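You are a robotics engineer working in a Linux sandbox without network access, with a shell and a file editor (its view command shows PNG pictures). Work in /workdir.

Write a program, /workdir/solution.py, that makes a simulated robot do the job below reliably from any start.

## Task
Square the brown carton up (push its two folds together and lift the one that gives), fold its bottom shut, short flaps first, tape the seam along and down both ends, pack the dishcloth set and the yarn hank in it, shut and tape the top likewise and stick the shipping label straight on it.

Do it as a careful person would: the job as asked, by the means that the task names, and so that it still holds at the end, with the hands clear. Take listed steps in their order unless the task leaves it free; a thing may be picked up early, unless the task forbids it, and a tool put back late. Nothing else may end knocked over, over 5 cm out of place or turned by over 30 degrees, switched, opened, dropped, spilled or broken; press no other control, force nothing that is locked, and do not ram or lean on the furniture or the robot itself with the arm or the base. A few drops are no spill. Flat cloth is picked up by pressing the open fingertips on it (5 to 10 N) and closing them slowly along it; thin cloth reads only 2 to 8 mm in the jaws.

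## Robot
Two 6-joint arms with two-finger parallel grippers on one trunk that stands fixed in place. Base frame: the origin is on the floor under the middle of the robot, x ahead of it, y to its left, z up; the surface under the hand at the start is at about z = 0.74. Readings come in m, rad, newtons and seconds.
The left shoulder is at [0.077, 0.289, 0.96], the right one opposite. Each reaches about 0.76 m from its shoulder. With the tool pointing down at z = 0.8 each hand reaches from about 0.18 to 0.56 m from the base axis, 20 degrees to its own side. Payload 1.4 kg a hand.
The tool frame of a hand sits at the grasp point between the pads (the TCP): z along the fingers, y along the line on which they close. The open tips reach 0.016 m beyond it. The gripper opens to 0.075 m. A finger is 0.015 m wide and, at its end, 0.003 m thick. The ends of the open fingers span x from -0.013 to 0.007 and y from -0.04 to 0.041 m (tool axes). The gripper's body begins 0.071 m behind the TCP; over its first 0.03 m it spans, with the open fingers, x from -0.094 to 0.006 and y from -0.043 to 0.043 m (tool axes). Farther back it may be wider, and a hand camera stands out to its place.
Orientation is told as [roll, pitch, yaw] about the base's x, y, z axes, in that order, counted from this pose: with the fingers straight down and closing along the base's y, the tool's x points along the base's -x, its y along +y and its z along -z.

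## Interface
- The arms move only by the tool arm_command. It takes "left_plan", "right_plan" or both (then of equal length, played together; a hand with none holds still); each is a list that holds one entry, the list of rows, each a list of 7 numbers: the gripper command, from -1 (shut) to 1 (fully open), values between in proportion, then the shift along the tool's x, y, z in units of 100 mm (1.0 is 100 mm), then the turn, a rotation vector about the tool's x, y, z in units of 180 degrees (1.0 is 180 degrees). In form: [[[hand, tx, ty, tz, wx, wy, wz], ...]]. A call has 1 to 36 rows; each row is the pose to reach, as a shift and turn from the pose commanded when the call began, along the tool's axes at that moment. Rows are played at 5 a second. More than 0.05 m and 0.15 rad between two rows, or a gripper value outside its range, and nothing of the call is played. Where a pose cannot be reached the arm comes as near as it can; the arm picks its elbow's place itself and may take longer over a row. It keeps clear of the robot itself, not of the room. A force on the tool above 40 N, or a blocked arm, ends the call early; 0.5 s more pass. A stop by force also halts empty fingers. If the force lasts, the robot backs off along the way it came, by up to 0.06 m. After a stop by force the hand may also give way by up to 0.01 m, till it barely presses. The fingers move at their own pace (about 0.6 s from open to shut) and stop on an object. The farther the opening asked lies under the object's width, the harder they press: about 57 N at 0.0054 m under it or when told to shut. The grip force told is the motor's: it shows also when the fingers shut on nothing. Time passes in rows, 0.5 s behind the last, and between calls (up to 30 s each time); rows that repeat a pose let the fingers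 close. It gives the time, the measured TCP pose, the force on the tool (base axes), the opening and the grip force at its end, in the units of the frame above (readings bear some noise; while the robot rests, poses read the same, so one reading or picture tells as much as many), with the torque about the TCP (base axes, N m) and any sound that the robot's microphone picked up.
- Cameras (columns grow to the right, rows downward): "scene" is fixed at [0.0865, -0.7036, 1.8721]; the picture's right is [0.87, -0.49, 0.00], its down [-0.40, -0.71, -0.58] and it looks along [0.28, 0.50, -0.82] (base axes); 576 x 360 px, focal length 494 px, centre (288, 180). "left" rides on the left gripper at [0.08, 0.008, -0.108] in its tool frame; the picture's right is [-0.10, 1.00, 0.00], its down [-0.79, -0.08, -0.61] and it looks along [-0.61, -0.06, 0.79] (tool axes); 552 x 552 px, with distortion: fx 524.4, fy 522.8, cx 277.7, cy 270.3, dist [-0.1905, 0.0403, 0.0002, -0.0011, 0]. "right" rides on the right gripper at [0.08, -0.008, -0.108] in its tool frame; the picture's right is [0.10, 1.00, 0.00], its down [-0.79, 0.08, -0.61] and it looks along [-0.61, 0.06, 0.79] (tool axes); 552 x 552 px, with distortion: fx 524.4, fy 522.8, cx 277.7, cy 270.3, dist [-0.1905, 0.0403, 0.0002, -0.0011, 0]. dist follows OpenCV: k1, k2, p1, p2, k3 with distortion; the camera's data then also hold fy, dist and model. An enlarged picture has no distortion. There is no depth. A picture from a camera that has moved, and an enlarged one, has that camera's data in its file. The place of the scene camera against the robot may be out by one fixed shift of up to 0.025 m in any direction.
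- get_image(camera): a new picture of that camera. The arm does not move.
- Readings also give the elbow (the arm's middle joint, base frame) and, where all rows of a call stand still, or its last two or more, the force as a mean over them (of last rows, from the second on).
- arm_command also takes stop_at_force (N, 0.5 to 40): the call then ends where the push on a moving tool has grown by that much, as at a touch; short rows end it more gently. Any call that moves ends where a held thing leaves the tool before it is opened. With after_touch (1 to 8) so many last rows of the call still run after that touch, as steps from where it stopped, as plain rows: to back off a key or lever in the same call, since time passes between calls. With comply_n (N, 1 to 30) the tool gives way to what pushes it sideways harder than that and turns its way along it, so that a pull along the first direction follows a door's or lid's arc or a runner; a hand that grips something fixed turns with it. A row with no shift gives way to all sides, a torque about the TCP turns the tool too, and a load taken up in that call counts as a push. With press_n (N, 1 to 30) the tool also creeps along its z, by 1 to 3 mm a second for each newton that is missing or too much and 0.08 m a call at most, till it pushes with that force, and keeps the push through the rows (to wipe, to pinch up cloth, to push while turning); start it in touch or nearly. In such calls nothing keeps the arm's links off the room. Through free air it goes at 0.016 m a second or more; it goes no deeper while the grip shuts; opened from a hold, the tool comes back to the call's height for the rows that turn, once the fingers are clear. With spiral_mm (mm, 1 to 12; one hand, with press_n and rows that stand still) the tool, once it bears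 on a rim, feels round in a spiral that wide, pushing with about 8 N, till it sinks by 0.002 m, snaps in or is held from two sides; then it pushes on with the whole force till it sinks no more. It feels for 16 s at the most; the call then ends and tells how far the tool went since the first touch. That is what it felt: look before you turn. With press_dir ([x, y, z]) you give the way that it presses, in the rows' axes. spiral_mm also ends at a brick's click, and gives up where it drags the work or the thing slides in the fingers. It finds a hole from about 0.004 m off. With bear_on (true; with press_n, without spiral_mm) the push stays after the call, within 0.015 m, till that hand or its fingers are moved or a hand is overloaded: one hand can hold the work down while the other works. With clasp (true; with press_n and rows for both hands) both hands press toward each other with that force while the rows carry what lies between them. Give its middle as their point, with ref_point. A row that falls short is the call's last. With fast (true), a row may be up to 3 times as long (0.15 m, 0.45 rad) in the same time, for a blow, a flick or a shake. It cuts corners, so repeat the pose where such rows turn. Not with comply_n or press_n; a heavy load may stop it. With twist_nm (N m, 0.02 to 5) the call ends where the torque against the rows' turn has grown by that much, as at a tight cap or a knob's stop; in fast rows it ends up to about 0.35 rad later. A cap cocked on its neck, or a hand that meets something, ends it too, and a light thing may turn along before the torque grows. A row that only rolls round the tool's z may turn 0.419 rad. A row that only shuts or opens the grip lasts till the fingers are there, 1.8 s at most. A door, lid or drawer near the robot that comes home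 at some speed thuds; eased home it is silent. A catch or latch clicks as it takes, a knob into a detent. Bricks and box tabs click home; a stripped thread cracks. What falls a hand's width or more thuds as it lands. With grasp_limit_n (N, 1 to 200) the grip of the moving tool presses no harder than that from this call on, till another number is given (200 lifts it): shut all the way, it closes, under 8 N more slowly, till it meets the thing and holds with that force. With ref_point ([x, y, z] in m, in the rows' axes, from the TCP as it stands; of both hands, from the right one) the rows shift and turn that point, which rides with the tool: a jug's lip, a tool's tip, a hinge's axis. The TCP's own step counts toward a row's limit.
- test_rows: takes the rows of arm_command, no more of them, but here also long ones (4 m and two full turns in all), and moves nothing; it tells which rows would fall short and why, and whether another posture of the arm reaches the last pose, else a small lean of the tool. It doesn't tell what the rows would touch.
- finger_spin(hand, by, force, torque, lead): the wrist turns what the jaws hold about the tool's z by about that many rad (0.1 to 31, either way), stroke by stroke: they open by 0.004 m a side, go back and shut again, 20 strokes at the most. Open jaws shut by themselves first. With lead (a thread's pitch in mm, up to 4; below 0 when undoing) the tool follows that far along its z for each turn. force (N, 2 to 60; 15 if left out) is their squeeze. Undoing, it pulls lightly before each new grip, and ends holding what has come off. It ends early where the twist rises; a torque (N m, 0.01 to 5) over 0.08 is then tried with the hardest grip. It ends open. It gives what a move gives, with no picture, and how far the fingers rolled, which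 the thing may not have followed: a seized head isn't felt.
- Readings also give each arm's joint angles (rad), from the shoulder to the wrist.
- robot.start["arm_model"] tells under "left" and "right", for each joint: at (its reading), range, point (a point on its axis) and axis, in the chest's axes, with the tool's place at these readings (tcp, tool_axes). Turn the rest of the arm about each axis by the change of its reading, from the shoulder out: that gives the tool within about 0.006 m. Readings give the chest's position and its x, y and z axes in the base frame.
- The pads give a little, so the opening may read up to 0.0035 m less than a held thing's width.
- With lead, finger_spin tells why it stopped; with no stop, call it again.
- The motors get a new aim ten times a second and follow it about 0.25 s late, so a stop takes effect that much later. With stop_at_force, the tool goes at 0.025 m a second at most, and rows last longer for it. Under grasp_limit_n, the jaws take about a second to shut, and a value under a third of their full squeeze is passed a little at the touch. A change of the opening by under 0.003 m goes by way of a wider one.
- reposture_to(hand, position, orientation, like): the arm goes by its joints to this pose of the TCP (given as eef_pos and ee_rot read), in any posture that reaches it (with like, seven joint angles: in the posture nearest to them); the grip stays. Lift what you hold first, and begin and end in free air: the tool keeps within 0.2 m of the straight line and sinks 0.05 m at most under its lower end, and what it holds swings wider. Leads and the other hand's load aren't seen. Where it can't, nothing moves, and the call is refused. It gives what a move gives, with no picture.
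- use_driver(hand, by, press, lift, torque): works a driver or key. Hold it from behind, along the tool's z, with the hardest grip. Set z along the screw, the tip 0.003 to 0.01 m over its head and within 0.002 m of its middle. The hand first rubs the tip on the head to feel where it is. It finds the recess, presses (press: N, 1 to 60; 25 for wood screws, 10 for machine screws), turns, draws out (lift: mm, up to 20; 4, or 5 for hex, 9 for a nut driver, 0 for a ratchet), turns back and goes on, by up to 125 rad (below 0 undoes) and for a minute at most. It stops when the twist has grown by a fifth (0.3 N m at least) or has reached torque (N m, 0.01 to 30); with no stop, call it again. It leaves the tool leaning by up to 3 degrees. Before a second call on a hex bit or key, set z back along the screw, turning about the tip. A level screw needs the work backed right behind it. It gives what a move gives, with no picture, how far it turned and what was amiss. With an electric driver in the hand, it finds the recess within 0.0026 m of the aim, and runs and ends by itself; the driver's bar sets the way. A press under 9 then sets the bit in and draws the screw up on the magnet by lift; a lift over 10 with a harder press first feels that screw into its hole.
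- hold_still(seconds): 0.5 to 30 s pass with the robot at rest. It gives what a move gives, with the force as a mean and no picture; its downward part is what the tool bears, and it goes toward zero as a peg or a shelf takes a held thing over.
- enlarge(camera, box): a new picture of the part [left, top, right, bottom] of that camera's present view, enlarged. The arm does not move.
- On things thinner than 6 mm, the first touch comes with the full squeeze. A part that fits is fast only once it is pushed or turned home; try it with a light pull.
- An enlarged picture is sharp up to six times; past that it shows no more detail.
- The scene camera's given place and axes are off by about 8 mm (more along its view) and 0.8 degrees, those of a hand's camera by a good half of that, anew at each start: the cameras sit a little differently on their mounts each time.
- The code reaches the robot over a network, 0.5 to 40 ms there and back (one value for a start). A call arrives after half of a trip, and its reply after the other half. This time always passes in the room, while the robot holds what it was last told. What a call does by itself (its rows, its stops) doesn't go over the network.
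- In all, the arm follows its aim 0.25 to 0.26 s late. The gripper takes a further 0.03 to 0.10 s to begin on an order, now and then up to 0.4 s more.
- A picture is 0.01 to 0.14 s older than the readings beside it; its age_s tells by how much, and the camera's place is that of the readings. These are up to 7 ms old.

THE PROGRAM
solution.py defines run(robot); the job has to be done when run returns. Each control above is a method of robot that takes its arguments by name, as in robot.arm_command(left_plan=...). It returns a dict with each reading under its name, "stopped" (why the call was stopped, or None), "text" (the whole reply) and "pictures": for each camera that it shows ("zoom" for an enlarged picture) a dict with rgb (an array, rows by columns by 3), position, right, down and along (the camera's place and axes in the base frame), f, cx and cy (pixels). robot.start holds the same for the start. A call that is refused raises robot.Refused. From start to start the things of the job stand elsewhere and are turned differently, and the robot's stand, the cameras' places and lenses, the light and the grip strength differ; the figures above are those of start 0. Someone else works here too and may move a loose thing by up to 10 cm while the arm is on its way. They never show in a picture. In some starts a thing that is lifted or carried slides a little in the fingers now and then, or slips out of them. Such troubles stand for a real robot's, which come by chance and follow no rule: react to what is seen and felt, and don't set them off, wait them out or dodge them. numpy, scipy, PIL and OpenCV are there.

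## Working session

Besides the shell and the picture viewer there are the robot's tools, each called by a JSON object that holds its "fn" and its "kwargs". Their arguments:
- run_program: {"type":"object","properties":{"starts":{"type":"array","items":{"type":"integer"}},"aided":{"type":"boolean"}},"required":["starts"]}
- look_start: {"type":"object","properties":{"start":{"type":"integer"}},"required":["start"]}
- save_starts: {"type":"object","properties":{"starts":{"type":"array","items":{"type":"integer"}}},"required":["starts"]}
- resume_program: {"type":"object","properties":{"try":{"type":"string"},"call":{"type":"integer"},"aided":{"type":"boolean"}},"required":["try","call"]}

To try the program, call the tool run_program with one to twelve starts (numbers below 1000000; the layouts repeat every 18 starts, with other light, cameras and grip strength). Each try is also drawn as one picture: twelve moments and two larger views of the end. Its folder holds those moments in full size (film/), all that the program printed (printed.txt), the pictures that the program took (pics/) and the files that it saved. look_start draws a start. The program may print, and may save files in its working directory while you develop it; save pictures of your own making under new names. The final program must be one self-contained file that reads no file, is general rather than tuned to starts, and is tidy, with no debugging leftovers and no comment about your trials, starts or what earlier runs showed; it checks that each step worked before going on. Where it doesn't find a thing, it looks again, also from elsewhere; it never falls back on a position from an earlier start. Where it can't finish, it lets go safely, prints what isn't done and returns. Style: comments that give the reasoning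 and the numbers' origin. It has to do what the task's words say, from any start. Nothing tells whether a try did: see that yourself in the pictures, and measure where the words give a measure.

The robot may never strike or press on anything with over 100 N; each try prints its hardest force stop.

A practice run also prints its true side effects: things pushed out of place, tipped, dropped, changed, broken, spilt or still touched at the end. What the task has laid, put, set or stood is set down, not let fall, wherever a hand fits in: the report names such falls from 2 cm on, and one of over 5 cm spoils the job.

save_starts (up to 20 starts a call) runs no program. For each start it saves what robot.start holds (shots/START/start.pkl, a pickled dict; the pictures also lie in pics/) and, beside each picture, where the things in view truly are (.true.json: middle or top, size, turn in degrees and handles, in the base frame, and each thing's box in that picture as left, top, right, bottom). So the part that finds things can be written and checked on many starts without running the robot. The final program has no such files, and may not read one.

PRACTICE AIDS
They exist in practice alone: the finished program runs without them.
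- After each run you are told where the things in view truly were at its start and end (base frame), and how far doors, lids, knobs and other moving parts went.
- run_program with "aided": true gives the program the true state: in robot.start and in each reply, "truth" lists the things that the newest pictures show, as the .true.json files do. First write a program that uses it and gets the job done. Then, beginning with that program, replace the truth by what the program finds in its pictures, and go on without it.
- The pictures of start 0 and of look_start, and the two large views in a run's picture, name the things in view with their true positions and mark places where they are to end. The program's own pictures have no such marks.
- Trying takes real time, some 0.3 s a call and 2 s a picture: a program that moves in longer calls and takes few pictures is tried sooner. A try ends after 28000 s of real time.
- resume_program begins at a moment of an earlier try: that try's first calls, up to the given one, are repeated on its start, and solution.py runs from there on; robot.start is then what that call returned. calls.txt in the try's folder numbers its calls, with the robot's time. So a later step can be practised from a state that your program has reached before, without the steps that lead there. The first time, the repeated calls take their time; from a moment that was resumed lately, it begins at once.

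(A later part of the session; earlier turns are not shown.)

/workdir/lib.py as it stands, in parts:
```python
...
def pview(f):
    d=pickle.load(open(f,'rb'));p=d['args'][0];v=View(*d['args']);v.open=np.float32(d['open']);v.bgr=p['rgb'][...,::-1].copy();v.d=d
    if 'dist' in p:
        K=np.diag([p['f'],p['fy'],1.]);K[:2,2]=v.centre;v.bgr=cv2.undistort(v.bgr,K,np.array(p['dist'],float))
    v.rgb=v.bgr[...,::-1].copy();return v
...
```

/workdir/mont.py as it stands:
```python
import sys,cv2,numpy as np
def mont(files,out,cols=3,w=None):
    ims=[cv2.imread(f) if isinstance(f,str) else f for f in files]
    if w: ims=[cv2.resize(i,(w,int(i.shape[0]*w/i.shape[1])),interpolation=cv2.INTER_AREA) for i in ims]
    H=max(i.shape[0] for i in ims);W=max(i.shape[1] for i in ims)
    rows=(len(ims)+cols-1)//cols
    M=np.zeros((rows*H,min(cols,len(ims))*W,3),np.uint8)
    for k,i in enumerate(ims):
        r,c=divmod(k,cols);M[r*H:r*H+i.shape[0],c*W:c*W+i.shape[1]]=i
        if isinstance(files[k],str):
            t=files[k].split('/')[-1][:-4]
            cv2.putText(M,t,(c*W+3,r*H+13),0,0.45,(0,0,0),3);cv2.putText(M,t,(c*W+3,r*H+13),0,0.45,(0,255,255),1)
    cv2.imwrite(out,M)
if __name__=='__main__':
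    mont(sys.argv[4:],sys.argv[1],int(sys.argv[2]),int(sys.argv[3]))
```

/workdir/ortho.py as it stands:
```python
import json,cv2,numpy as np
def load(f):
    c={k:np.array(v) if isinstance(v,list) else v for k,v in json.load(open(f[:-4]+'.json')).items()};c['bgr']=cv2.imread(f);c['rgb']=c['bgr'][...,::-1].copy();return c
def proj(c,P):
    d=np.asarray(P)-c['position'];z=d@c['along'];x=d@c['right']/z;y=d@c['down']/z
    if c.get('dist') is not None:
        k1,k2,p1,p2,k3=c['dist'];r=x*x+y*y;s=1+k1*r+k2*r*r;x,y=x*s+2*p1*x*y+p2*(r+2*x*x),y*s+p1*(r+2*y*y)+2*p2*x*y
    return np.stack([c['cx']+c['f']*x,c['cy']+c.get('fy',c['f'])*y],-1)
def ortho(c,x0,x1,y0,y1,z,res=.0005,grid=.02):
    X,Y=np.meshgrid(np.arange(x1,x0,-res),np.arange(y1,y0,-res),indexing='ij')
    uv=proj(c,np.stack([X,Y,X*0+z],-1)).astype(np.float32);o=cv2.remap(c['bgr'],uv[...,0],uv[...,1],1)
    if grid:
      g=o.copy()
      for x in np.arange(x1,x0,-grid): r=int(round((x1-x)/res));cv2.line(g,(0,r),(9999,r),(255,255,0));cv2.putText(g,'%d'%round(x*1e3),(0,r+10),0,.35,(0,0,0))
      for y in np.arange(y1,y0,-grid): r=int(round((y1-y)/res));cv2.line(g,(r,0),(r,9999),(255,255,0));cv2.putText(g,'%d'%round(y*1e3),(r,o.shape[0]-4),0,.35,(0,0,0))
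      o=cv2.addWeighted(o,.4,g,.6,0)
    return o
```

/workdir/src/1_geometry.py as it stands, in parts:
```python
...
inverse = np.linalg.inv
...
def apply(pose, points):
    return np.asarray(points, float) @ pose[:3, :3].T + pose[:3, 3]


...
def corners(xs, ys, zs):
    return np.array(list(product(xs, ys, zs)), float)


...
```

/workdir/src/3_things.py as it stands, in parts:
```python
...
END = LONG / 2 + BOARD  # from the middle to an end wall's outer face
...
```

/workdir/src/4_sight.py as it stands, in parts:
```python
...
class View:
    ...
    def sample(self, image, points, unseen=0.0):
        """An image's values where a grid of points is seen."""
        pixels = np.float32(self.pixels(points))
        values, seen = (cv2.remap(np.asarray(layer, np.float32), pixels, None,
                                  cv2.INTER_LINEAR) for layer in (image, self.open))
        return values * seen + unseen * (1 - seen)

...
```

```bash
cd /workdir; grep -nE 'dishcloth' runs/075_start65/out.txt | head -14 | cut -c1-200; grep -nE 'STEP|SETBACK|\] tape' runs/075_start67/out.txt | cut -c1-220 | tail -30
```

```text
8:[90] find dishcloth set scene None None
11:[92] find dishcloth set hand (0.468, 0.361, -141.1) None
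23:[108] find dishcloth set hand (0.464, 0.357, -142.5) None
24:[109] reach dishcloth set [-0.002 -0.003 -0.001]
25:[110] take dishcloth set 0.0541 (0.464, 0.357, -142.5) None
26:[112] inhand dishcloth set 0.0541
28:[112] shift dishcloth set (0.464, 0.357, -142.5) (0.43, 0.46, 180.0) 0.108
29:[114] inhand dishcloth set 0.0541
55:[163] WARN choose carry:1728 l [45.0, 45.0, 1.0] spare -0.01 gap -0.002 dishcloth set 0.2s
57:[163] WARN route attempt:2225>tumble:2321>carry:1733>travel:573 left dishcloth set -0.0017 ends -0.0017 21 0.0144
146:[327] == STEP 10 packing the dishcloth set t 714.7 cpu 58
150:[330] find dishcloth set hand (0.381, 0.438, 170.9) None
152:[332] find dishcloth set hand (0.34, 0.448, 170.0) None
154:[334] find dishcloth set hand None None
1:[0] == STEP 0 finding the things t 0.0 cpu 1
22:[105] == STEP 1 squaring the carton up t 155.2 cpu 16
54:[159] == STEP 2 turning it bottom up t 266.1 cpu 20
61:[172] == STEP 3 folding the bottom's short flaps t 303.9 cpu 24
66:[182] == STEP 4 folding the bottom's long flaps t 326.1 cpu 25
80:[209] == STEP 5 taping the bottom t 387.3 cpu 29
112:[251] == STEP 6 putting the gun back t 493.6 cpu 35
117:[259] == STEP 7 checking the bottom's tape t 508.0 cpu 36
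124:[277] tape [0.342 0.314 0.888 0.904 0.908 0.08  0.088 0.919 0.914 0.899]
160:[327] SETBACK check_tape:2368 the tape had a gap, and another strip has been laid T wall - b[-,-,-,-] t[-,-,-,-]
167:[348] tape [0.318 0.263 0.878 0.892 0.893 0.075 0.114 0.908 0.909 0.889]
203:[399] SETBACK check_tape:2368 the tape had a gap, and another strip has been laid T wall - b[-,-,-,-] t[-,-,-,-]
210:[421] tape [0.325 0.286 0.882 0.894 0.905 0.025 0.014 0.915 0.902 0.893]
246:[471] SETBACK check_tape:2368 the tape had a gap, and another strip has been laid T wall - b[-,-,-,-] t[-,-,-,-]
254:[492] tape [0.347 0.296 0.878 0.9   0.908 0.079 0.112 0.917 0.911 0.885]
290:[542] SETBACK check_tape:2368 the tape had a gap, and another strip has been laid T wall - b[-,-,-,-] t[-,-,-,-]
297:[563] tape [0.335 0.312 0.88  0.895 0.902 0.092 0.097 0.926 0.904 0.895]
333:[613] SETBACK check_tape:2368 the tape had a gap, and another strip has been laid T wall - b[-,-,-,-] t[-,-,-,-]
340:[634] tape [0.33  0.301 0.88  0.897 0.911 0.012 0.045 0.925 0.908 0.888]
376:[684] SETBACK check_tape:2368 the tape had a gap, and another strip has been laid T wall - b[-,-,-,-] t[-,-,-,-]
```

```bash
cd /workdir; sed -n '/def covered/,/^    def [a-z_]*(self/p' src/8_tape.py; sed -n '/def check_tape/,/^$/p' src/9_job.py; ls runs/075_start67 | grep -E 'dbg_2[67].*jpg'; rm -f v/a.png; python3 mont.py v/a.png 3 530 $(ls runs/075_start67/dbg_2[67]*tape.jpg | grep -v find| tail -6)
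```

```text
    def covered(self, top):
        """Whether each hand's camera sees tape down its end wall and along its
        half of the seam: it is a deeper orange than the board beside it, or gleams."""
        arms, across, contrasts = self.arms, np.linspace(-0.07, 0.07, 29), []
        for hand, side in SIDE.items():
            arms.travel(hand, top @ from_end(hand, 0.02, 0.15, 0.05, 25, 15, -1), WIDE)
            view = self.bench.look(hand)
            lines = np.array([corners(across, (side * y,), (z,)) for y, z in (
                (END, -0.03), (END, -0.015), (0.095, 0), (0.055, 0), (0.015, 0))])
            orange = view.sample(view.red + view.yellow, apply(top, lines))
            board = np.percentile(orange[:, abs(across) > TAPE + 0.014], 65, 1, keepdims=True)
            contrasts += list(np.percentile(abs(orange - board)[:, abs(across) < 0.018], 70, 1))
            snap('tape', view, (top, lines))  # dev
        dbg('tape', np.array(contrasts))  # dev
        return min(contrasts) > 0.12  # twice as much as the board's own grain


def label_hold(spin, lean=62):
    """One finger over and one under the edge that stands out of the feeder."""
    return tool_at(-LABEL_LONG + 0.001, 0, 0.002, lean=lean, spin=spin)


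def label_way(spin):
    return [at(x, 0, LABEL_HIGH + z) @ label_hold(spin)
            for x, z in ((-0.035, 0.06), (-0.03, 0), (0, 0))]


LABEL_SHEET = corners((-LABEL_LONG, LABEL_LONG), (-LABEL_BROAD, LABEL_BROAD), (0,))
# For either way round that the hand may hold the label, the carton's turn at
# which the wrist can lay it lengthwise.
LABELLING_YAW = {-90: 0, 90: -27}


class Labelling:
    """Sticks the label on as the leaflet shows it: lengthwise, on the near
    half of the top."""

    def __init__(self, arms, bench, handling):
    def check_tape(self, height):
        self.bring(self.spot, height)
        if not self.taping.covered(self.bench.carton @ at(z=height)):
            self.tape(height)
            self.taping.return_gun()
            raise Setback("the tape had a gap, and another strip has been laid")

dbg_261_carton.jpg
dbg_273_carton.jpg
dbg_275_tape.jpg
dbg_277_tape.jpg
dbg_279_carton.jpg
```

View /workdir/v/a.png

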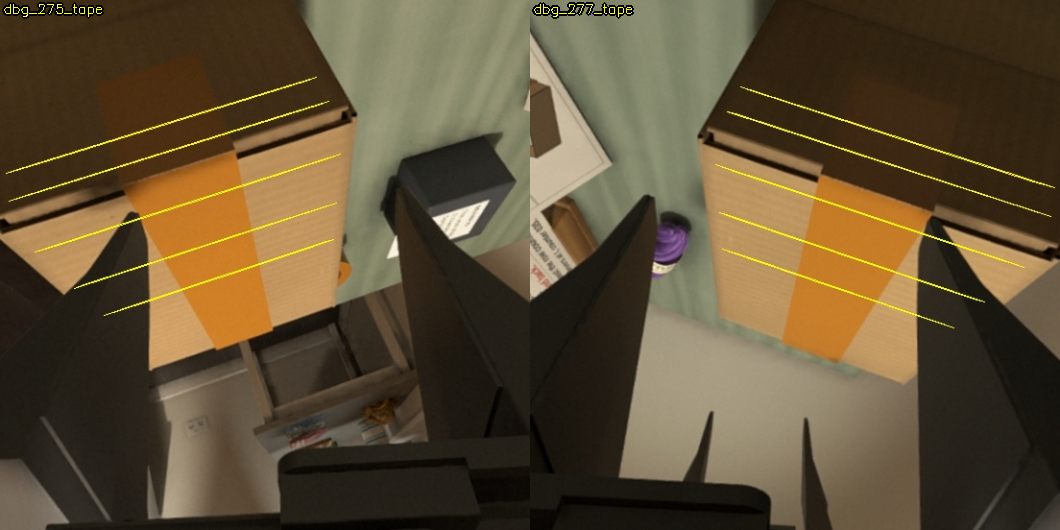

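```bash
cd /workdir; cat lib.py; grep -n "def snap" -A32 src/x0.py; ls runs/*/dbg_*_tape.pkl | grep -v find | wc -l; ls runs | cut -d_ -f1 | uniq | tr '\n' ' '; df -h /workdir | tail -1
```

```text
"""dev: import the program's parts"""
import glob,json,pickle,os,sys
os.chdir('/workdir')
exec(''.join(open(f).read() for f in sorted(glob.glob('src/[0-9]_*.py'))))
from ortho import load
from mont import mont
np.set_printoptions(precision=3,suppress=True,linewidth=200)
def view(f,off=0,tint=None):
    p=load(f);v=View(p,np.zeros(3)+off,tint);v.bgr=p['bgr']
    if 'dist' in p:
        K=np.diag([p['f'],p['fy'],1.]);K[:2,2]=v.centre;v.bgr=cv2.undistort(v.bgr,K,p['dist'])
    return v
def draw(v,frame,shape,col=(0,255,255)):
    for p in shape: cv2.polylines(v.bgr,[cv2.convexHull(np.int32(np.clip(v.pixels(apply(frame,p)),-9999,9999)))],True,col,1)
def xy(f): return None if f is None else (round(float(f[0,3]),3),round(float(f[1,3]),3),round(float(yaw_of(f)),1))
def truth0(n):
    T={}
    for k in('scene','left','right'):
        for t in json.load(open(f'shots/{n}/pics/000_{k}.true.json'))['things']:T[t['name']]=t
    return T
def true_frame(T,thing):
    k={'carton':'brown carton','tape gun':'red tape gun','label':'shipping label'}.get(thing.name,thing.name)
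    if k not in T: return None
    t=T[k]
    if thing.name=='tape gun': return on_table(*t['handles'][0][:2],t['yaw'])
    return on_table(*t['centre'][:2],t['yaw']+(90 if thing.name in('carton','label') else 0))
def pview(f):
    d=pickle.load(open(f,'rb'));p=d['args'][0];v=View(*d['args']);v.open=np.float32(d['open']);v.bgr=p['rgb'][...,::-1].copy();v.d=d
    if 'dist' in p:
        K=np.diag([p['f'],p['fy'],1.]);K[:2,2]=v.centre;v.bgr=cv2.undistort(v.bgr,K,np.array(p['dist'],float))
    v.rgb=v.bgr[...,::-1].copy();return v
def dbg(*a,**k): pass
snap=true=dbg
def loadck(f):
    import zlib,base64,io
    class U(pickle.Unpickler):
        def persistent_load(s,k): return None if k=='robot' else globals()[k]
    n,i,blob=pickle.loads(zlib.decompress(base64.b64decode(open(f).read())));job=U(io.BytesIO(blob)).load()
    L=pickle.load(open(os.path.dirname(f)+'/log.pkl','rb'));job.arms.reply=[r for m,_,_,r in L if m<=n and 'left_eef_pos' in r][-1];job.n=n
    return job
226
002 003 004 005 006 007 008 009 010 011 012 013 014 015 016 017 018 019 020 021 022 023 024 025 026 027 028 029 030 031 032 033 034 035 036 037 038 039 040 041 042 043 044 045 046 047 048 049 050 051 052 053 054 055 056 057 058 059 060 061 062 063 064 065 066 067 068 069 070 071 072 073 074 075 /dev/vda        252G   12G   70G  15% /
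```

```bash
cd /workdir; grep -nE 'STEP|SETBACK|tape gun|gun' runs/075_start70/out.txt | cut -c1-200 | head -60
```

```text
1:[0] == STEP 0 finding the things t 0.0 cpu 1
5:[92] SETBACK plan:2278>survey:1225>_calibrate:1298 the hands' cameras did not see the leaflet T wall - b[-,-,-,-] t[-,-,-,-]
17:[191] find tape gun scene (0.307, -0.344, -81.8) None
18:[193] find tape gun scene (0.306, -0.346, -80.4) None
24:[202] == STEP 1 squaring the carton up t 402.9 cpu 30
33:[209] SETBACK square_up:2306>make_room:2293>set_down:1476>travel:574 stopped in row 26 (left hand): the held thing left the tool; the commanded pose is now the measured one T wall - b[-,-,-,-] t[-,
78:[285] == STEP 2 turning it bottom up t 581.0 cpu 40
85:[299] == STEP 3 folding the bottom's short flaps t 620.4 cpu 44
90:[312] == STEP 4 folding the bottom's long flaps t 663.0 cpu 45
105:[339] == STEP 5 taping the bottom t 720.5 cpu 47
117:[357]  choose _best_way:1376 r [0.0, (0.038, 0.0, -0.0)] spare 0.29 gap 0.028 tape gun 0.1s
118:[359] find tape gun hand (0.312, -0.348, -79.8) None
119:[360] reach tape gun [-0.002 -0.001 -0.002]
120:[361] take tape gun 0.0216 (0.312, -0.348, -79.8) None
121:[362] inhand tape gun 0.0216
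125:[368] SETBACK tape:2360>lay:2006>roll:1997 stopped in row 2 (right hand): the held thing left the tool; the commanded pose is now the measured one T wall - b[-,-,-,-] t[-,-,-,-]
126:[376] find tape gun scene (0.633, -0.372, 68.8) None
127:[377] find tape gun scene (0.633, -0.375, 68.5) None
134:[386] WARN route attempt:2225>tape:2359>take_gun:1903>take:1404>line_up:1390>travel:573 right label -0.0015 ends -0.0015 32 3.7886
135:[388] find tape gun hand None None
137:[390] find tape gun hand None None
138:[392] find tape gun scene (0.634, -0.374, 67.8) None
139:[393] find tape gun scene (0.633, -0.375, 67.7) None
141:[393] WARN route attempt:2225>tape:2359>take_gun:1903>take:1404>line_up:1390>travel:573 right label -0.0012 ends -0.0012 30 3.9203
142:[395] find tape gun hand None None
144:[397] find tape gun hand None None
145:[399] find tape gun scene (0.634, -0.372, 68.8) None
146:[400] find tape gun scene (0.633, -0.376, 67.8) None
148:[400] WARN route attempt:2225>tape:2359>take_gun:1903>take:1404>line_up:1390>travel:573 right label -0.0009 ends -0.0009 31 4.3915
149:[402] find tape gun hand None None
151:[404] find tape gun hand None None
152:[406] find tape gun scene (0.634, -0.373, 67.6) None
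153:[407] find tape gun scene (0.633, -0.375, 68.5) None
155:[407] WARN route attempt:2225>tape:2359>take_gun:1903>take:1404>line_up:1390>travel:573 right label -0.0017 ends -0.0017 30 3.6816
156:[409] find tape gun hand None None
158:[411] find tape gun hand None None
159:[413] find tape gun scene (0.634, -0.373, 67.6) None
160:[414] find tape gun scene (0.633, -0.375, 68.6) None
162:[414] WARN route attempt:2225>tape:2359>take_gun:1903>take:1404>line_up:1390>travel:573 right label -0.0017 ends -0.0017 30 4.2775
163:[416] find tape gun hand None None
165:[416] WARN route e_gun:1903>take:1404>line_up:1393>find_again:1151>peer:1125>travel:573 right leaflet -0.0006 ends 0.0005 28 0.8649
166:[418] find tape gun hand None None
167:[420] find tape gun scene (0.634, -0.374, 67.7) None
168:[421] find tape gun scene (0.633, -0.376, 67.8) None
169:[421] SETBACK tape:2359>take_gun:1903>take:1404>line_up:1398 the hand did not get over the tape gun T wall - b[-,-,-,-] t[-,-,-,-]
182:[445] find tape gun hand None None
184:[447] find tape gun hand None None
185:[449] find tape gun scene (0.633, -0.372, 68.8) None
186:[450] find tape gun scene (0.633, -0.375, 68.6) None
188:[450] WARN route attempt:2225>tape:2359>take_gun:1903>take:1404>line_up:1390>travel:573 right label -0.0015 ends -0.0015 29 4.4329
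189:[452] find tape gun hand None None
191:[454] find tape gun hand None None
192:[456] find tape gun scene (0.633, -0.372, 68.8) None
193:[457] find tape gun scene (0.632, -0.375, 68.1) None
195:[457] WARN route attempt:2225>tape:2359>take_gun:1903>take:1404>line_up:1390>travel:573 right label -0.002 ends -0.002 29 3.7837
196:[459] find tape gun hand None None
198:[461] find tape gun hand None None
199:[463] find tape gun scene (0.634, -0.373, 67.6) None
200:[464] find tape gun scene (0.633, -0.376, 67.9) None
202:[464] WARN route attempt:2225>tape:2359>take_gun:1903>take:1404>line_up:1390>travel:573 right label -0.0015 ends -0.0015 31 4.9094
```

```bash
cd /workdir; ls runs/075_start70 | grep -E 'dbg_3[5-9].*jpg' | tr '\n' ' '; rm -f v/a.png; python3 mont.py v/a.png 3 530 $(ls runs/075_start70/dbg_3[6-9]*.jpg | head -6); tail -25 runs/075_start70/printed.txt | cut -c1-250; ls runs/075_start70 | grep -v dbg_; sed -n 117,137p runs/075_start70/out.txt | cut -c1-220
```

```text
dbg_352_carton.jpg dbg_359_find_tape.jpg dbg_362_inhand.jpg dbg_366_gun.jpg dbg_376_find_tape.jpg dbg_377_find_tape.jpg dbg_381_carton.jpg dbg_388_find_tape.jpg dbg_390_find_tape.jpg dbg_392_find_tape.jpg dbg_393_find_tape.jpg dbg_395_find_tape.jpg dbg_397_find_tape.jpg dbg_399_find_tape.jpg Setback: the hands' cameras did not see the leaflet
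Setback: stopped in row 26 (left hand): the held thing left the tool; the commanded pose is now the measured one
Setback: stopped in row 2 (right hand): the held thing left the tool; the commanded pose is now the measured one
Setback: the hand did not get over the tape gun
Setback: the hand did not get over the tape gun
Setback: the hand did not get over the tape gun
Setback: the hand did not get over the tape gun
Setback: the hand did not get over the tape gun
cal.pkl
calls.txt
ck1
ck2
ck3
ck4
ck5
film
film.png
log.pkl
out.txt
pics
printed.txt
solution.py
[357]  choose _best_way:1376 r [0.0, (0.038, 0.0, -0.0)] spare 0.29 gap 0.028 tape gun 0.1s
[359] find tape gun hand (0.312, -0.348, -79.8) None
[360] reach tape gun [-0.002 -0.001 -0.002]
[361] take tape gun 0.0216 (0.312, -0.348, -79.8) None
[362] inhand tape gun 0.0216
[366] seam -0.004 0.003 0.3099
[367] !! attempt:2225>tape:2360>lay:2005>_run:415 heard thud
[368] !! attempt:2225>tape:2360>lay:2006>roll:1997>_run:415 stopped stopped in row 2 (right hand): the held thing left the tool; the commanded pose is now the measured one
[368] SETBACK tape:2360>lay:2006>roll:1997 stopped in row 2 (right hand): the held thing left the tool; the commanded pose is now the measured one T wall - b[-,-,-,-] t[-,-,-,-]
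[376] find tape gun scene (0.633, -0.372, 68.8) None
[377] find tape gun scene (0.633, -0.375, 68.5) None
[381] carton (0.37, -0.035, 54.5) noted [] iou 0.954 T wall - b[-,-,-,-] t[-,-,-,-]
[383] confirm 0.95 seen 0.70
[384] hold [-0.001  0.068  0.036] T wall - b[-,-,-,-] t[-,-,-,-]
[385] hold [-0.003  0.068  0.011] T wall - b[-,-,-,-] t[-,-,-,-]
[386] hold [-0.005  0.068  0.006] T wall - b[-,-,-,-] t[-,-,-,-]
[386] WARN choose _best_way:1376 r [0.333, (0.038, -0.001, 2.3)] spare 0.09 gap -0.015 label 0.1s
[386] WARN route attempt:2225>tape:2359>take_gun:1903>take:1404>line_up:1390>travel:573 right label -0.0015 ends -0.0015 32 3.7886
[388] find tape gun hand None None
[388]  choose peer:1123 r [15.0, 0.0, 0.4] spare 0.59 gap 0.042 carton 0.1s
[390] find tape gun hand None None
```

View /workdir/v/a.png

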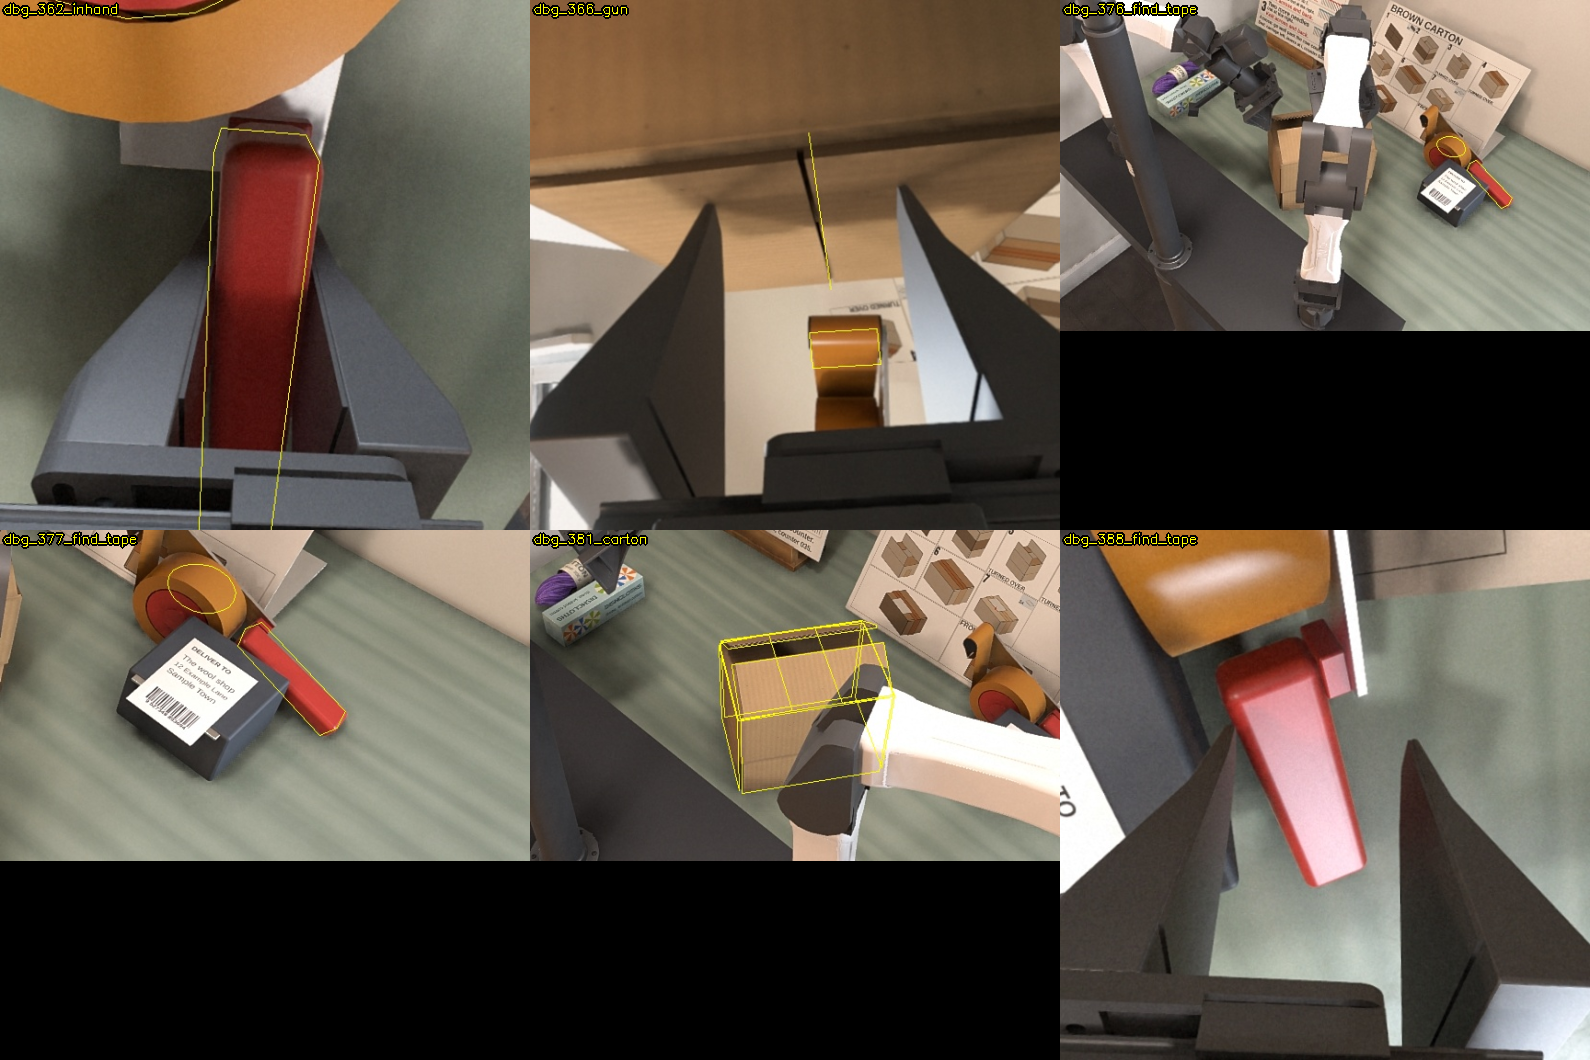

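```bash
cd /workdir; sed -n '1,/def covered/p' src/8_tape.py
```

```text
# --------------------------------------------------------------- tape and label

def gun_way(skew=0, roll=0):
    """Down to the handle next to the roll, where the gun's weight has the least
    lever, and tilted so that the wrist stays above the robot's beam while taping.
    A wrist that cannot turn far enough takes it askew, and a hand that is close
    to the beam leans away from that; the jaws then set the gun straight."""
    line = at(0.038, 0, 0.029) @ rx(roll)
    return [line @ tool_at(0, 0, z - 0.008, spin=180 + skew) @ ry(13) for z in (HOVER, 0)]


GUN_HOLD, GUN_MIDDLE = gun_way()[-1], at(0.094, 0.017)
GUN_GRASP = Grasp([(abs(skew) / 12 + abs(roll) / 30, gun_way(skew, roll))
                   for skew, roll in product(range(0, -25, -4), range(-20, 6, 5))],
                  0.05, (0.017, 0.029), FULL_GRIP)
GUN_LOAD = Load(
    GUN, place_balls(inverse(GUN_HOLD), [
        (-0.048, 0, 0.029, 0.017), (-0.015, 0, 0.029, 0.017), (*ROLL, ROLL_RADIUS),
        (0.2, -0.02, 0.029, 0.03), (*ROLLER[:2], 0.012, 0.014), (*ROLLER[:2], 0.046, 0.014)]),
    4.5, *apply(inverse(GUN_HOLD), [(0.096, 0.015, 0.025), ROLLER]))
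TAPING_YAW = 56  # with the seam along the robot's y, the arms would cross
DOWN_THE_END = 0.058  # the leaflet shows the tape half way down the end walls
ON_WALL = END + ROLLER_RADIUS


class Taping:
    """Runs the gun from the right end wall over the seam to the left one,
    while the left hand holds first the flaps and then the carton."""

    def __init__(self, arms, bench, handling):
        self.arms, self.bench, self.handling = arms, bench, handling
        self.home, self.borrowed, self.regripped = at(), False, False  # the gun's

    def gun_at_home(self):
        off = inverse(self.home @ GUN_MIDDLE) @ self.bench.place[GUN] @ GUN_MIDDLE
        return apart(off, at()) < 0.04 and abs(yaw_of(off)) < 28

    def take_gun(self):
        """Taken from the side, the gun may sit crooked. It is then laid down
        a little clearer of the beam and taken again."""
        arms = self.arms
        for last in (False, True):
            hold = self.handling.take(GUN, GUN_GRASP)
            if not (self.borrowed or self.gun_at_home()):
                self.home = self.bench.place[GUN]
            arms.load[RIGHT], self.borrowed = GUN_LOAD, True
            inhand(RIGHT, GUN, GUN_HOLD)  # dev
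            arms.move({RIGHT: raised(arms.aim[RIGHT], HOVER)}, speed=0.06)
            if last or abs(hold[1, 2]) < 0.2:
                break
            self.put_gun_back()

    def put_gun_back(self):
        """Lay it where it was, as nearly as the wrist turns and the beam allows."""
        def poses(skew, ahead):
            frame = at(ahead) @ self.home @ GUN_MIDDLE @ rz(skew) @ inverse(GUN_MIDDLE)
            return [raised(frame @ GUN_HOLD, z) for z in (HOVER, 0)]

        arms, options = self.arms, product(range(0, -23, -2), (0, 0.014, 0.028))
        above, down = poses(*arms.choose(RIGHT, options, poses, GUN_GRASP.opening, ("table",),
                                         lambda skew, ahead: abs(skew) / 12 + 20 * ahead))
        arms.travel(RIGHT, above)
        inhand(RIGHT, GUN, GUN_HOLD)  # dev
        arms.move({RIGHT: down}, {RIGHT: (0, 0, -2)}, speed=0.05)
        self.handling.release(RIGHT, GUN_GRASP.opening)
        self.bench.note(GUN, down @ inverse(GUN_HOLD))
        arms.move({RIGHT: above})

    def return_gun(self):
        for _ in range(3):
            if self.arms.load[RIGHT].name == GUN:
                self.put_gun_back()
            self.handling.line_up(GUN, GUN_GRASP)
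            if self.gun_at_home():
                self.borrowed = False
                return
            self.take_gun()
        raise Setback("the gun does not lie where it was")

    @staticmethod
    def rolling(top, y, z, tilt=0):
        """The hand's pose with the roller at a place and the gun hanging above
        it, its handle tilted ahead."""
        return top @ at(0, y, z) @ rx(-tilt) @ rz(180) @ ry(90) @ inverse(at(*ROLLER)) @ GUN_HOLD

    @staticmethod
    def on_seam(top, rise=0.0):
        return top @ from_end(LEFT, 0, 0.07, rise, 38, camera=-1)

    @staticmethod
    def beside_seam(top, rise=0.0):
        return top @ from_end(LEFT, 0.056, 0.02, rise, 20, -25, camera=-1)

    def hold_shut(self, top):
        """Press both long flaps down. The fingers close as the points under
        them near each other, and end just outside the tape's width."""
        arms = self.arms
        arms.travel(LEFT, self.on_seam(top, 0.08), WIDE)
        self.bench.confirm_carton()
        for rise, force, opening in ((0.035, 2, WIDE), (0.015, 12, 0.064), (0, 16, 0.054)):
            arms.move({LEFT: self.on_seam(top, rise)}, {LEFT: (0, 0, -force)},
                      {LEFT: opening}, speed=0.04)
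            dbg('hold', arms.tips(LEFT, top), true())  # dev
        if abs(arms.tips(LEFT, top)[2]) > 0.016:
            raise Setback("the flaps did not lie flat")

    def off_seam(self, top):
        """How far the roller is beside the seam, since the tape only takes within
        0.012 m of it. The left camera looks along the seam at the hanging gun."""
        def profile(image, ys, zs):
            points = apply(top, corners(xs, ys, zs)).reshape(len(xs), -1, 3)
            return view.sample(image, points).mean(1)

        self.arms.travel(RIGHT, self.rolling(top, -ON_WALL - 0.03, 0.03))
        view, xs = self.bench.look(LEFT), np.arange(-50, 51) / 1000
        light = profile(view.light, np.r_[-0.08:-0.02:10j], (0,))
        orange = profile(view.red + view.yellow, (-ON_WALL - 0.02,), np.r_[0.025:0.05:6j])
        dark = (np.median(light) - light) * (abs(xs) < 0.015)
        seam = xs[dark.argmax()] if dark.max() > 0.15 else 0  # a first strip may cover it
        orange = np.convolve(orange, np.ones(49) / 49, "valid")  # over the tape's 48 mm
        roller = xs[24 + orange.argmax()]
        dbg('seam', seam, roller, np.median(light) - light[30:71].min()); snap('gun', view, (top, [corners((seam,), (-END, END), (0,)), corners((roller - TAPE, roller + TAPE), (-ON_WALL - 0.02,), (.025, .05))]))  # dev
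        # Over 15 mm off, the gun hangs crooked enough to be worth one new grip.
        if orange.max() < 0.7 or abs(roller - seam) > (0.025 if self.regripped else 0.015):
            self.regripped = True
            raise Setback("the gun has turned in the fingers")
        self.regripped = False
        return roller - seam

    def lay(self, top):
        arms, radius = self.arms, ROLLER_RADIUS
        track = top @ at(-self.off_seam(top) - 0.002)  # pressed on, it creeps away a little

        def roll(*stops, dwell=0.0):
            """Each stop is y, z, the tilt, and the push along y and z. The left
            hand pushes against it, so that the carton stands still."""
            arms.move({RIGHT: [self.rolling(track, *stop[:3]) for stop in stops]},
                      {RIGHT: [along(top, 0, *stop[3:]) for stop in stops],
                       LEFT: [along(top, 0, -0.6 * stop[3], -15) for stop in stops]},
                      speed=0.035, dwell=dwell)
            dbg('roll', stops[-1][1:], apply(inverse(top) @ arms.pose(RIGHT), GUN_LOAD.contact), top[:3, :3].T @ arms.reply['right_force'], arms.tips(LEFT, top))  # dev
            if apart(arms.pose(RIGHT), arms.aim[RIGHT]) > 0.028:
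                raise Setback("the roller did not meet the carton where it should")

        arms.move({RIGHT: self.rolling(track, -ON_WALL - 0.02, -DOWN_THE_END)})
        roll((-ON_WALL, -DOWN_THE_END, 0, 0, 0), (-ON_WALL, -DOWN_THE_END, 0, 6, 0), dwell=0.6)
        # The push is stored in the soft arm, so it has to be gone before an edge.
        roll((-ON_WALL, -0.016, 0, 6, 0), (-ON_WALL, -0.008, 0, 0, 0),
             (-ON_WALL, radius + 0.007, 0, 0, 0), (-END + 0.01, radius + 0.005, 0, 0, 0))
        roll((-END + 0.01, radius, 0, 0, -7), (-0.04, radius, 0, 2, -7))
        arms.move(push={LEFT: 0.0})
        arms.move({LEFT: [self.on_seam(top, 0.03), self.beside_seam(top, 0.03)]}, jaws={LEFT: 0})
        arms.move({LEFT: self.beside_seam(top)}, {LEFT: (0, 0, -15)}, speed=0.05)
        roll((0.02, radius, 15, 1, -7), (END - 0.035, radius, 54, 0, -7))
        roll((END - 0.008, radius, 54, 0, -6), (END, radius, 54, 0, -2),
             (ON_WALL, 0, 54, 0, 0), (ON_WALL, -0.02, 54, -2, 0))
        roll((ON_WALL, -0.02, 54, -8, 0), (ON_WALL, -DOWN_THE_END, 47, -8, -1))
        # Tilted back to 40 degrees or less, the gun sets its blade on the tape.
        arms.heard = ""
        for tilt in (30, 22):
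            roll((ON_WALL + 0.004, -DOWN_THE_END, tilt, -6, 0))
            if "snap" in arms.heard:
                break
        roll((ON_WALL + 0.004, -DOWN_THE_END, 35, 0, 0), (ON_WALL + 0.02, -0.055, 38, 0, 0))
        arms.move(push={LEFT: 0.0})
        arms.move({RIGHT: [self.rolling(top @ at(x), *stop) for x, *stop in (  # round the left arm
            (-0.02, ON_WALL + 0.025, -0.05, 40), (-0.045, ON_WALL + 0.025, 0.02, 38),
            (-0.05, ON_WALL, 0.07, 25))]}, speed=0.08)
        arms.move({LEFT: self.beside_seam(top, 0.06)})

    def covered(self, top):
```

```bash
cd /workdir; for d in runs/06[0-9]_* runs/07*; do n=$(grep -c 'SETBACK.*right hand): the held' $d/out.txt 2>/dev/null); m=$(grep -c 'SETBACK.*left hand): the held' $d/out.txt 2>/dev/null); [ "$n$m" != "00" ] && echo "$d R$n L$m $(grep -E 'DONE|FAILED' $d/out.txt | tail -1 | cut -c1-40) $(grep 'SETBACK.*right hand): the held' $d/out.txt | awk '{print $3}' | sed 's/:[0-9]*//g' | tr '\n' ' ')"; done 2>/dev/null; ls -d runs/06[0-9]_* runs/07* | wc -l
```

```text
runs/064_start19 R0 L1 [394] == FAILED Setback('the robot is in 
runs/064_start21 R0 L2 [166] == FAILED Setback('the carton has  
runs/067_start31 R0 L1 [631] == FAILED Setback('too many setbac 
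runs/067_start33 R1 L0 [654] == FAILED Setback('too many setbac tape>lay>off_seam>travel 
runs/068_start31 R L  
runs/069_start33 R L  
runs/070_start41 R0 L1 [494] == DONE t 1077.2 T wall - b[-,-,-, 
runs/073_start45 R1 L0 [571] == DONE t 1261.7 T wall - b[-,-,-, return_gun>put_gun_back>travel 
runs/073_start48 R1 L0 [761] == DONE t 1726.5 T wall - b[-,-,-, check_tape>tape>lay>off_seam>travel 
runs/075_start69 R2 L0 [584] == DONE t 1246.4 T wall - b[-,-,-, tape>lay>off_seam>travel return_gun>put_gun_back 
runs/075_start70 R1 L1 [620] == FAILED Setback('too many setbac tape>lay>roll 
runs/075_start71 R0 L1 [534] == DONE t 1208.7 T wall - b[-,-,-, 
runs/075_start72 R0 L1 [547] == DONE t 1217.0 T wall - b[-,-,-, 
runs/075_start76 R0 L1 [535] == DONE t 1239.8 T wall - b[-,-,-, 
runs/075_start81 R0 L1 [553] == DONE t 1190.6 T wall - b[-,-,-, 
93
```

```bash
cd /workdir; grep -n "def snap" -A16 dev.py | head -30; cat > /tmp/t.py <<'E'
import sys; sys.path.insert(0,'/workdir')
from lib import *
fs=[f for f in sorted(glob.glob('runs/07*/dbg_*_tape.pkl')) if 'find' not in f]
print(len(fs))
v=pview(fs[0]); print(v.d.keys())
E
python3 /tmp/t.py
```

```text
60:def snap(tag, view, *overlays, extra=None):
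61-    im = view.rgb[..., ::-1].copy()
62-    for frame, shape in overlays:
63-        for p in shape: cv2.polylines(im, [cv2.convexHull(np.int32(np.clip(view.pixels(apply(frame, p)), -9999, 9999)))], True, (0, 255, 255), 1)
64-    cv2.imwrite(f'dbg_{SPY.n:03d}_{tag}.jpg', im)
65-    pickle.dump(dict(args=view.args, open=view.open > 0, extra=extra, truth=SPY.truth, n=SPY.n, reply=[l[3] for l in SPY.log if 'left_eef_pos' in l[3]][-1], frames=[o[0] for o in overlays]), open(f'dbg_{SPY.n:03d}_{tag}.pkl', 'wb'))
66-def _patch(cls, name):
67-    def deco(f):
68-        old = getattr(cls, name); setattr(cls, name, lambda s, *a, **k: f(old, s, *a, **k))
69-    return deco
70-@_patch(View, '__init__')
71-def _(old, s, p, *a):
72-    old(s, p, *a); s.rgb = p['rgb'].copy(); s.args = (p, np.copy(a[0]), a[1])
73-    if 'dist' in p:
74-        K = np.diag([p['f'], p['fy'], 1.]); K[:2, 2] = s.centre; s.rgb = cv2.undistort(s.rgb, K, np.array(p['dist'], float))
75-@_patch(View, 'settle')
76-def _(old, s, name, *a):
176
dict_keys(['args', 'open', 'extra', 'truth', 'n', 'reply', 'frames'])
```

```bash
cd /workdir; cat > /tmp/t.py <<'E'
import sys; sys.path.insert(0,'/workdir')
from lib import *
fs=[f for f in sorted(glob.glob('runs/07*/dbg_*_tape.pkl')) if 'find' not in f]
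rows=[];ims=[]
for f in fs:
    v=pview(f); top=v.d['frames'][0]
    side=np.sign((inverse(top)@v.pose)[1,3])
    xs=np.arange(-0.07,0.0701,0.001); zs=np.arange(0,-0.1,-0.001)
    g=apply(top,corners(xs,(side*END,),zs)).reshape(len(xs),len(zs),3).transpose(1,0,2)
    ch=[v.sample(c,g) for c in (v.red,v.yellow,v.light)]
    seen=v.sample(v.open,g)
    o=ch[0]+ch[1]
    def stat(o,a,b):
        p=o[a:b].mean(0)
        return np.median(p[abs(xs)<0.014])-np.median(p[(abs(xs)>0.036)&(abs(xs)<0.06)])
    rows.append((stat(o,10,35),stat(ch[0],10,35),stat(ch[1],10,35),stat(ch[2],10,35),stat(o,78,92) if seen[78:92].mean()>.95 else 0,np.exp(np.median(ch[2][10:35])+v.tint[2])-4,f))
    rgb=np.stack([v.sample(v.bgr[...,k],g) for k in range(3)],-1)
    ims.append(np.vstack([np.uint8(np.clip(rgb*110/np.median(rgb[10:35,:,1]),0,255)),cv2.cvtColor(np.uint8(np.clip(128+400*(o-np.median(o[10:35])),0,255)),cv2.COLOR_GRAY2BGR)]))
order=np.argsort([abs(r[0]) for r in rows])
for i in order[:22]: print(np.round(rows[i][:6],3),rows[i][6][5:])
print('null',np.sort([abs(r[4]) for r in rows])[-12:])
cv2.imwrite('v/a.png',np.vstack([np.hstack([ims[i] for i in order[k:k+10]]) for k in (0,10)]))
E
rm -f v/a.png; python3 /tmp/t.py
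```

```text
[ 0.017  0.043 -0.022  0.032 -0.025 36.501] 075_start67/dbg_634_tape.pkl
[ 0.037  0.046 -0.014  0.033 -0.018 38.443] 075_start67/dbg_421_tape.pkl
[ 0.094  0.069  0.021  0.077 -0.005 41.954] 075_start67/dbg_348_tape.pkl
[ 0.1    0.069  0.023  0.094 -0.014 36.799] 075_start67/dbg_277_tape.pkl
[ 0.102  0.07   0.03   0.078 -0.031 40.77 ] 075_start67/dbg_492_tape.pkl
[ 0.106  0.07   0.03   0.078 -0.02  37.922] 075_start67/dbg_563_tape.pkl
[ 0.219  0.1    0.12  -0.095  0.368 58.861] 074_start59/dbg_460_tape.pkl
[ 0.242  0.107  0.136 -0.073 -0.012 42.392] 074_start56/dbg_274_tape.pkl
[ 0.251  0.107  0.149 -0.005  0.332 41.808] 074_start56/dbg_448_tape.pkl
[ 0.271  0.126  0.145 -0.027 -0.007 56.441] 073_start53/dbg_300_tape.pkl
[ 0.272  0.121  0.161  0.008  0.478 37.802] 074_start58/dbg_486_tape.pkl
[ 0.279  0.118  0.158 -0.002 -0.004 52.167] 073_start53/dbg_297_tape.pkl
[ 0.303  0.128  0.177  0.007  0.012 48.732] 075_start67/dbg_346_tape.pkl
[ 0.309  0.123  0.188  0.075  0.002 48.21 ] 075_start67/dbg_632_tape.pkl
[ 0.313  0.129  0.184  0.019  0.02  45.954] 075_start67/dbg_490_tape.pkl
[ 0.315  0.128  0.187  0.013  0.008 48.494] 075_start67/dbg_419_tape.pkl
[ 0.318  0.145  0.171 -0.083  0.701 47.083] 074_start62/dbg_465_tape.pkl
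[ 0.318  0.129  0.192 -0.13  -0.003 58.306] 074_start59/dbg_283_tape.pkl
[ 0.318  0.13   0.19   0.026  0.018 48.44 ] 075_start67/dbg_561_tape.pkl
[ 0.32   0.118  0.206  0.008  0.56  52.074] 074_start65/dbg_541_tape.pkl
[ 0.322  0.122  0.198  0.062  0.008 44.008] 075_start67/dbg_275_tape.pkl
[ 0.326  0.122  0.202  0.032  0.632 49.173] 073_start53/dbg_476_tape.pkl
null [0.814 0.814 0.818 0.82  0.824 0.824 0.829 0.842 0.848 0.849 0.858 0.868]
```

View /workdir/v/a.png

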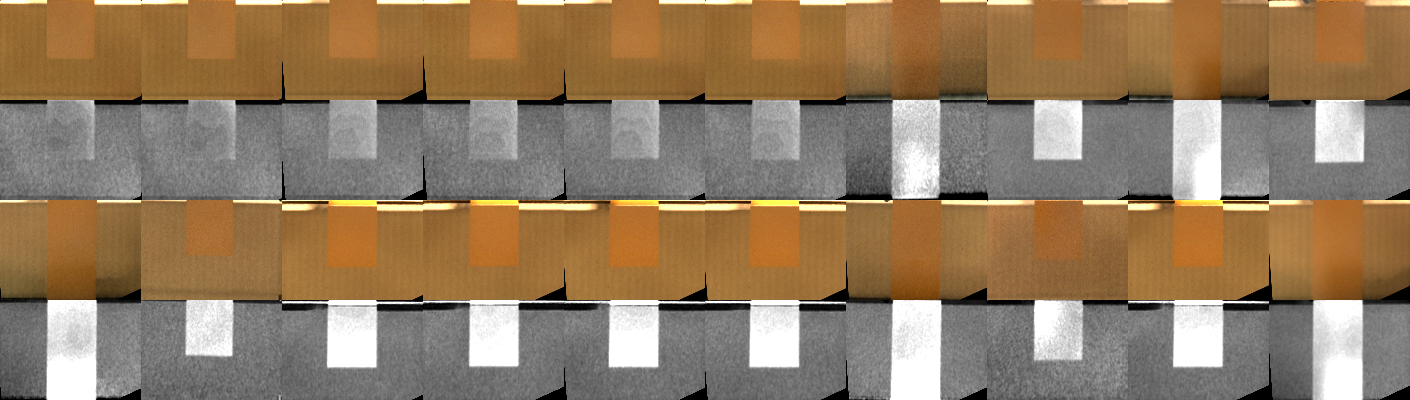

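```bash
cd /workdir; cat > /tmp/t.py <<'E'
import sys; sys.path.insert(0,'/workdir')
from lib import *
fs=[f for f in sorted(glob.glob('runs/0[67]*/dbg_*_tape.pkl')) if 'find' not in f]
R={k:[] for k in ('wall','top1','top2','top3','null')}
def edges(v,top,ys,zs,w):
    xs=np.arange(-50,51)/1000
    pts=apply(top,corners(xs,ys,zs)).reshape(len(xs),-1,3)
    tot=0
    for c,k in zip((v.red,v.yellow,v.light),w):
        s=np.convolve(v.sample(c,pts).mean(1),np.r_[[1]*7,0,0,[-1]*7]/7,'valid')
        tot=tot-k*s[48:]*s[:-48]
    return np.sqrt(max(tot.max(),0))
W=[(1,0,0),(1,1,0),(1,.3,.3)]
for f in fs:
    try:v=pview(f); top=v.d['frames'][0]
    except Exception: continue
    side=np.sign((inverse(top)@v.pose)[1,3])
    L={'wall':((side*END,),np.r_[-0.035:-0.015:20j]),'top1':(side*np.r_[0.085:0.105:20j],(0,)),'top2':(side*np.r_[0.045:0.065:20j],(0,)),'top3':(side*np.r_[0.005:0.025:20j],(0,))}
    if top[2,3]>0.89: L['null']=((side*END,),np.r_[-0.092:-0.074:20j])
    for k,a in L.items(): R[k].append([edges(v,top,*a,w) for w in W]+[f[5:]])
for j in range(3):
  for k in R:
    s=sorted(R[k],key=lambda r:r[j]); s=s[::-1] if k=='null' else s
    print(W[j],k,len(s),np.round([r[j] for r in s[:12]],3),s[0][3])
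E
python3 /tmp/t.py
```

```text
(1, 0, 0) wall 226 [0.003 0.055 0.057 0.071 0.075 0.075 0.076 0.098 0.114 0.114 0.116 0.117] 064_start23/dbg_276_tape.pkl
(1, 0, 0) top1 226 [0.108 0.13  0.137 0.138 0.138 0.141 0.144 0.144 0.146 0.15  0.153 0.153] 066_start22/dbg_330_tape.pkl
(1, 0, 0) top2 226 [0.003 0.062 0.064 0.066 0.068 0.085 0.089 0.089 0.095 0.095 0.095 0.095] 066_start22/dbg_330_tape.pkl
(1, 0, 0) top3 226 [0.003 0.003 0.006 0.007 0.03  0.037 0.047 0.049 0.058 0.06  0.061 0.062] 073_start48/dbg_480_tape.pkl
(1, 0, 0) null 128 [0.011 0.009 0.009 0.009 0.009 0.008 0.007 0.007 0.006 0.006 0.006 0.006] 073_start50/dbg_307_tape.pkl
(1, 1, 0) wall 226 [0.003 0.047 0.054 0.075 0.081 0.082 0.082 0.155 0.178 0.188 0.192 0.197] 064_start23/dbg_276_tape.pkl
(1, 1, 0) top1 226 [0.098 0.145 0.157 0.161 0.183 0.19  0.199 0.203 0.204 0.209 0.214 0.217] 075_start71/dbg_293_tape.pkl
(1, 1, 0) top2 226 [0.003 0.141 0.149 0.149 0.151 0.166 0.179 0.181 0.192 0.192 0.202 0.202] 066_start22/dbg_330_tape.pkl
(1, 1, 0) top3 226 [0.    0.001 0.001 0.003 0.067 0.069 0.075 0.083 0.085 0.097 0.099 0.104] 073_start48/dbg_480_tape.pkl
(1, 1, 0) null 128 [0.022 0.02  0.011 0.011 0.011 0.01  0.01  0.01  0.01  0.009 0.009 0.009] 073_start50/dbg_307_tape.pkl
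(1, 0.3, 0.3) wall 226 [0.    0.06  0.062 0.08  0.08  0.081 0.082 0.125 0.141 0.143 0.145 0.146] 064_start23/dbg_276_tape.pkl
(1, 0.3, 0.3) top1 226 [0.145 0.15  0.159 0.162 0.168 0.178 0.185 0.189 0.189 0.19  0.207 0.212] 075_start72/dbg_321_tape.pkl
(1, 0.3, 0.3) top2 226 [0.042 0.043 0.05  0.055 0.057 0.057 0.065 0.069 0.071 0.072 0.078 0.078] 073_start48/dbg_480_tape.pkl
(1, 0.3, 0.3) top3 226 [0.015 0.017 0.019 0.021 0.049 0.051 0.057 0.059 0.061 0.063 0.069 0.071] 073_start48/dbg_287_tape.pkl
(1, 0.3, 0.3) null 128 [0.02  0.019 0.015 0.013 0.013 0.013 0.012 0.012 0.011 0.011 0.011 0.011] 073_start50/dbg_307_tape.pkl
```

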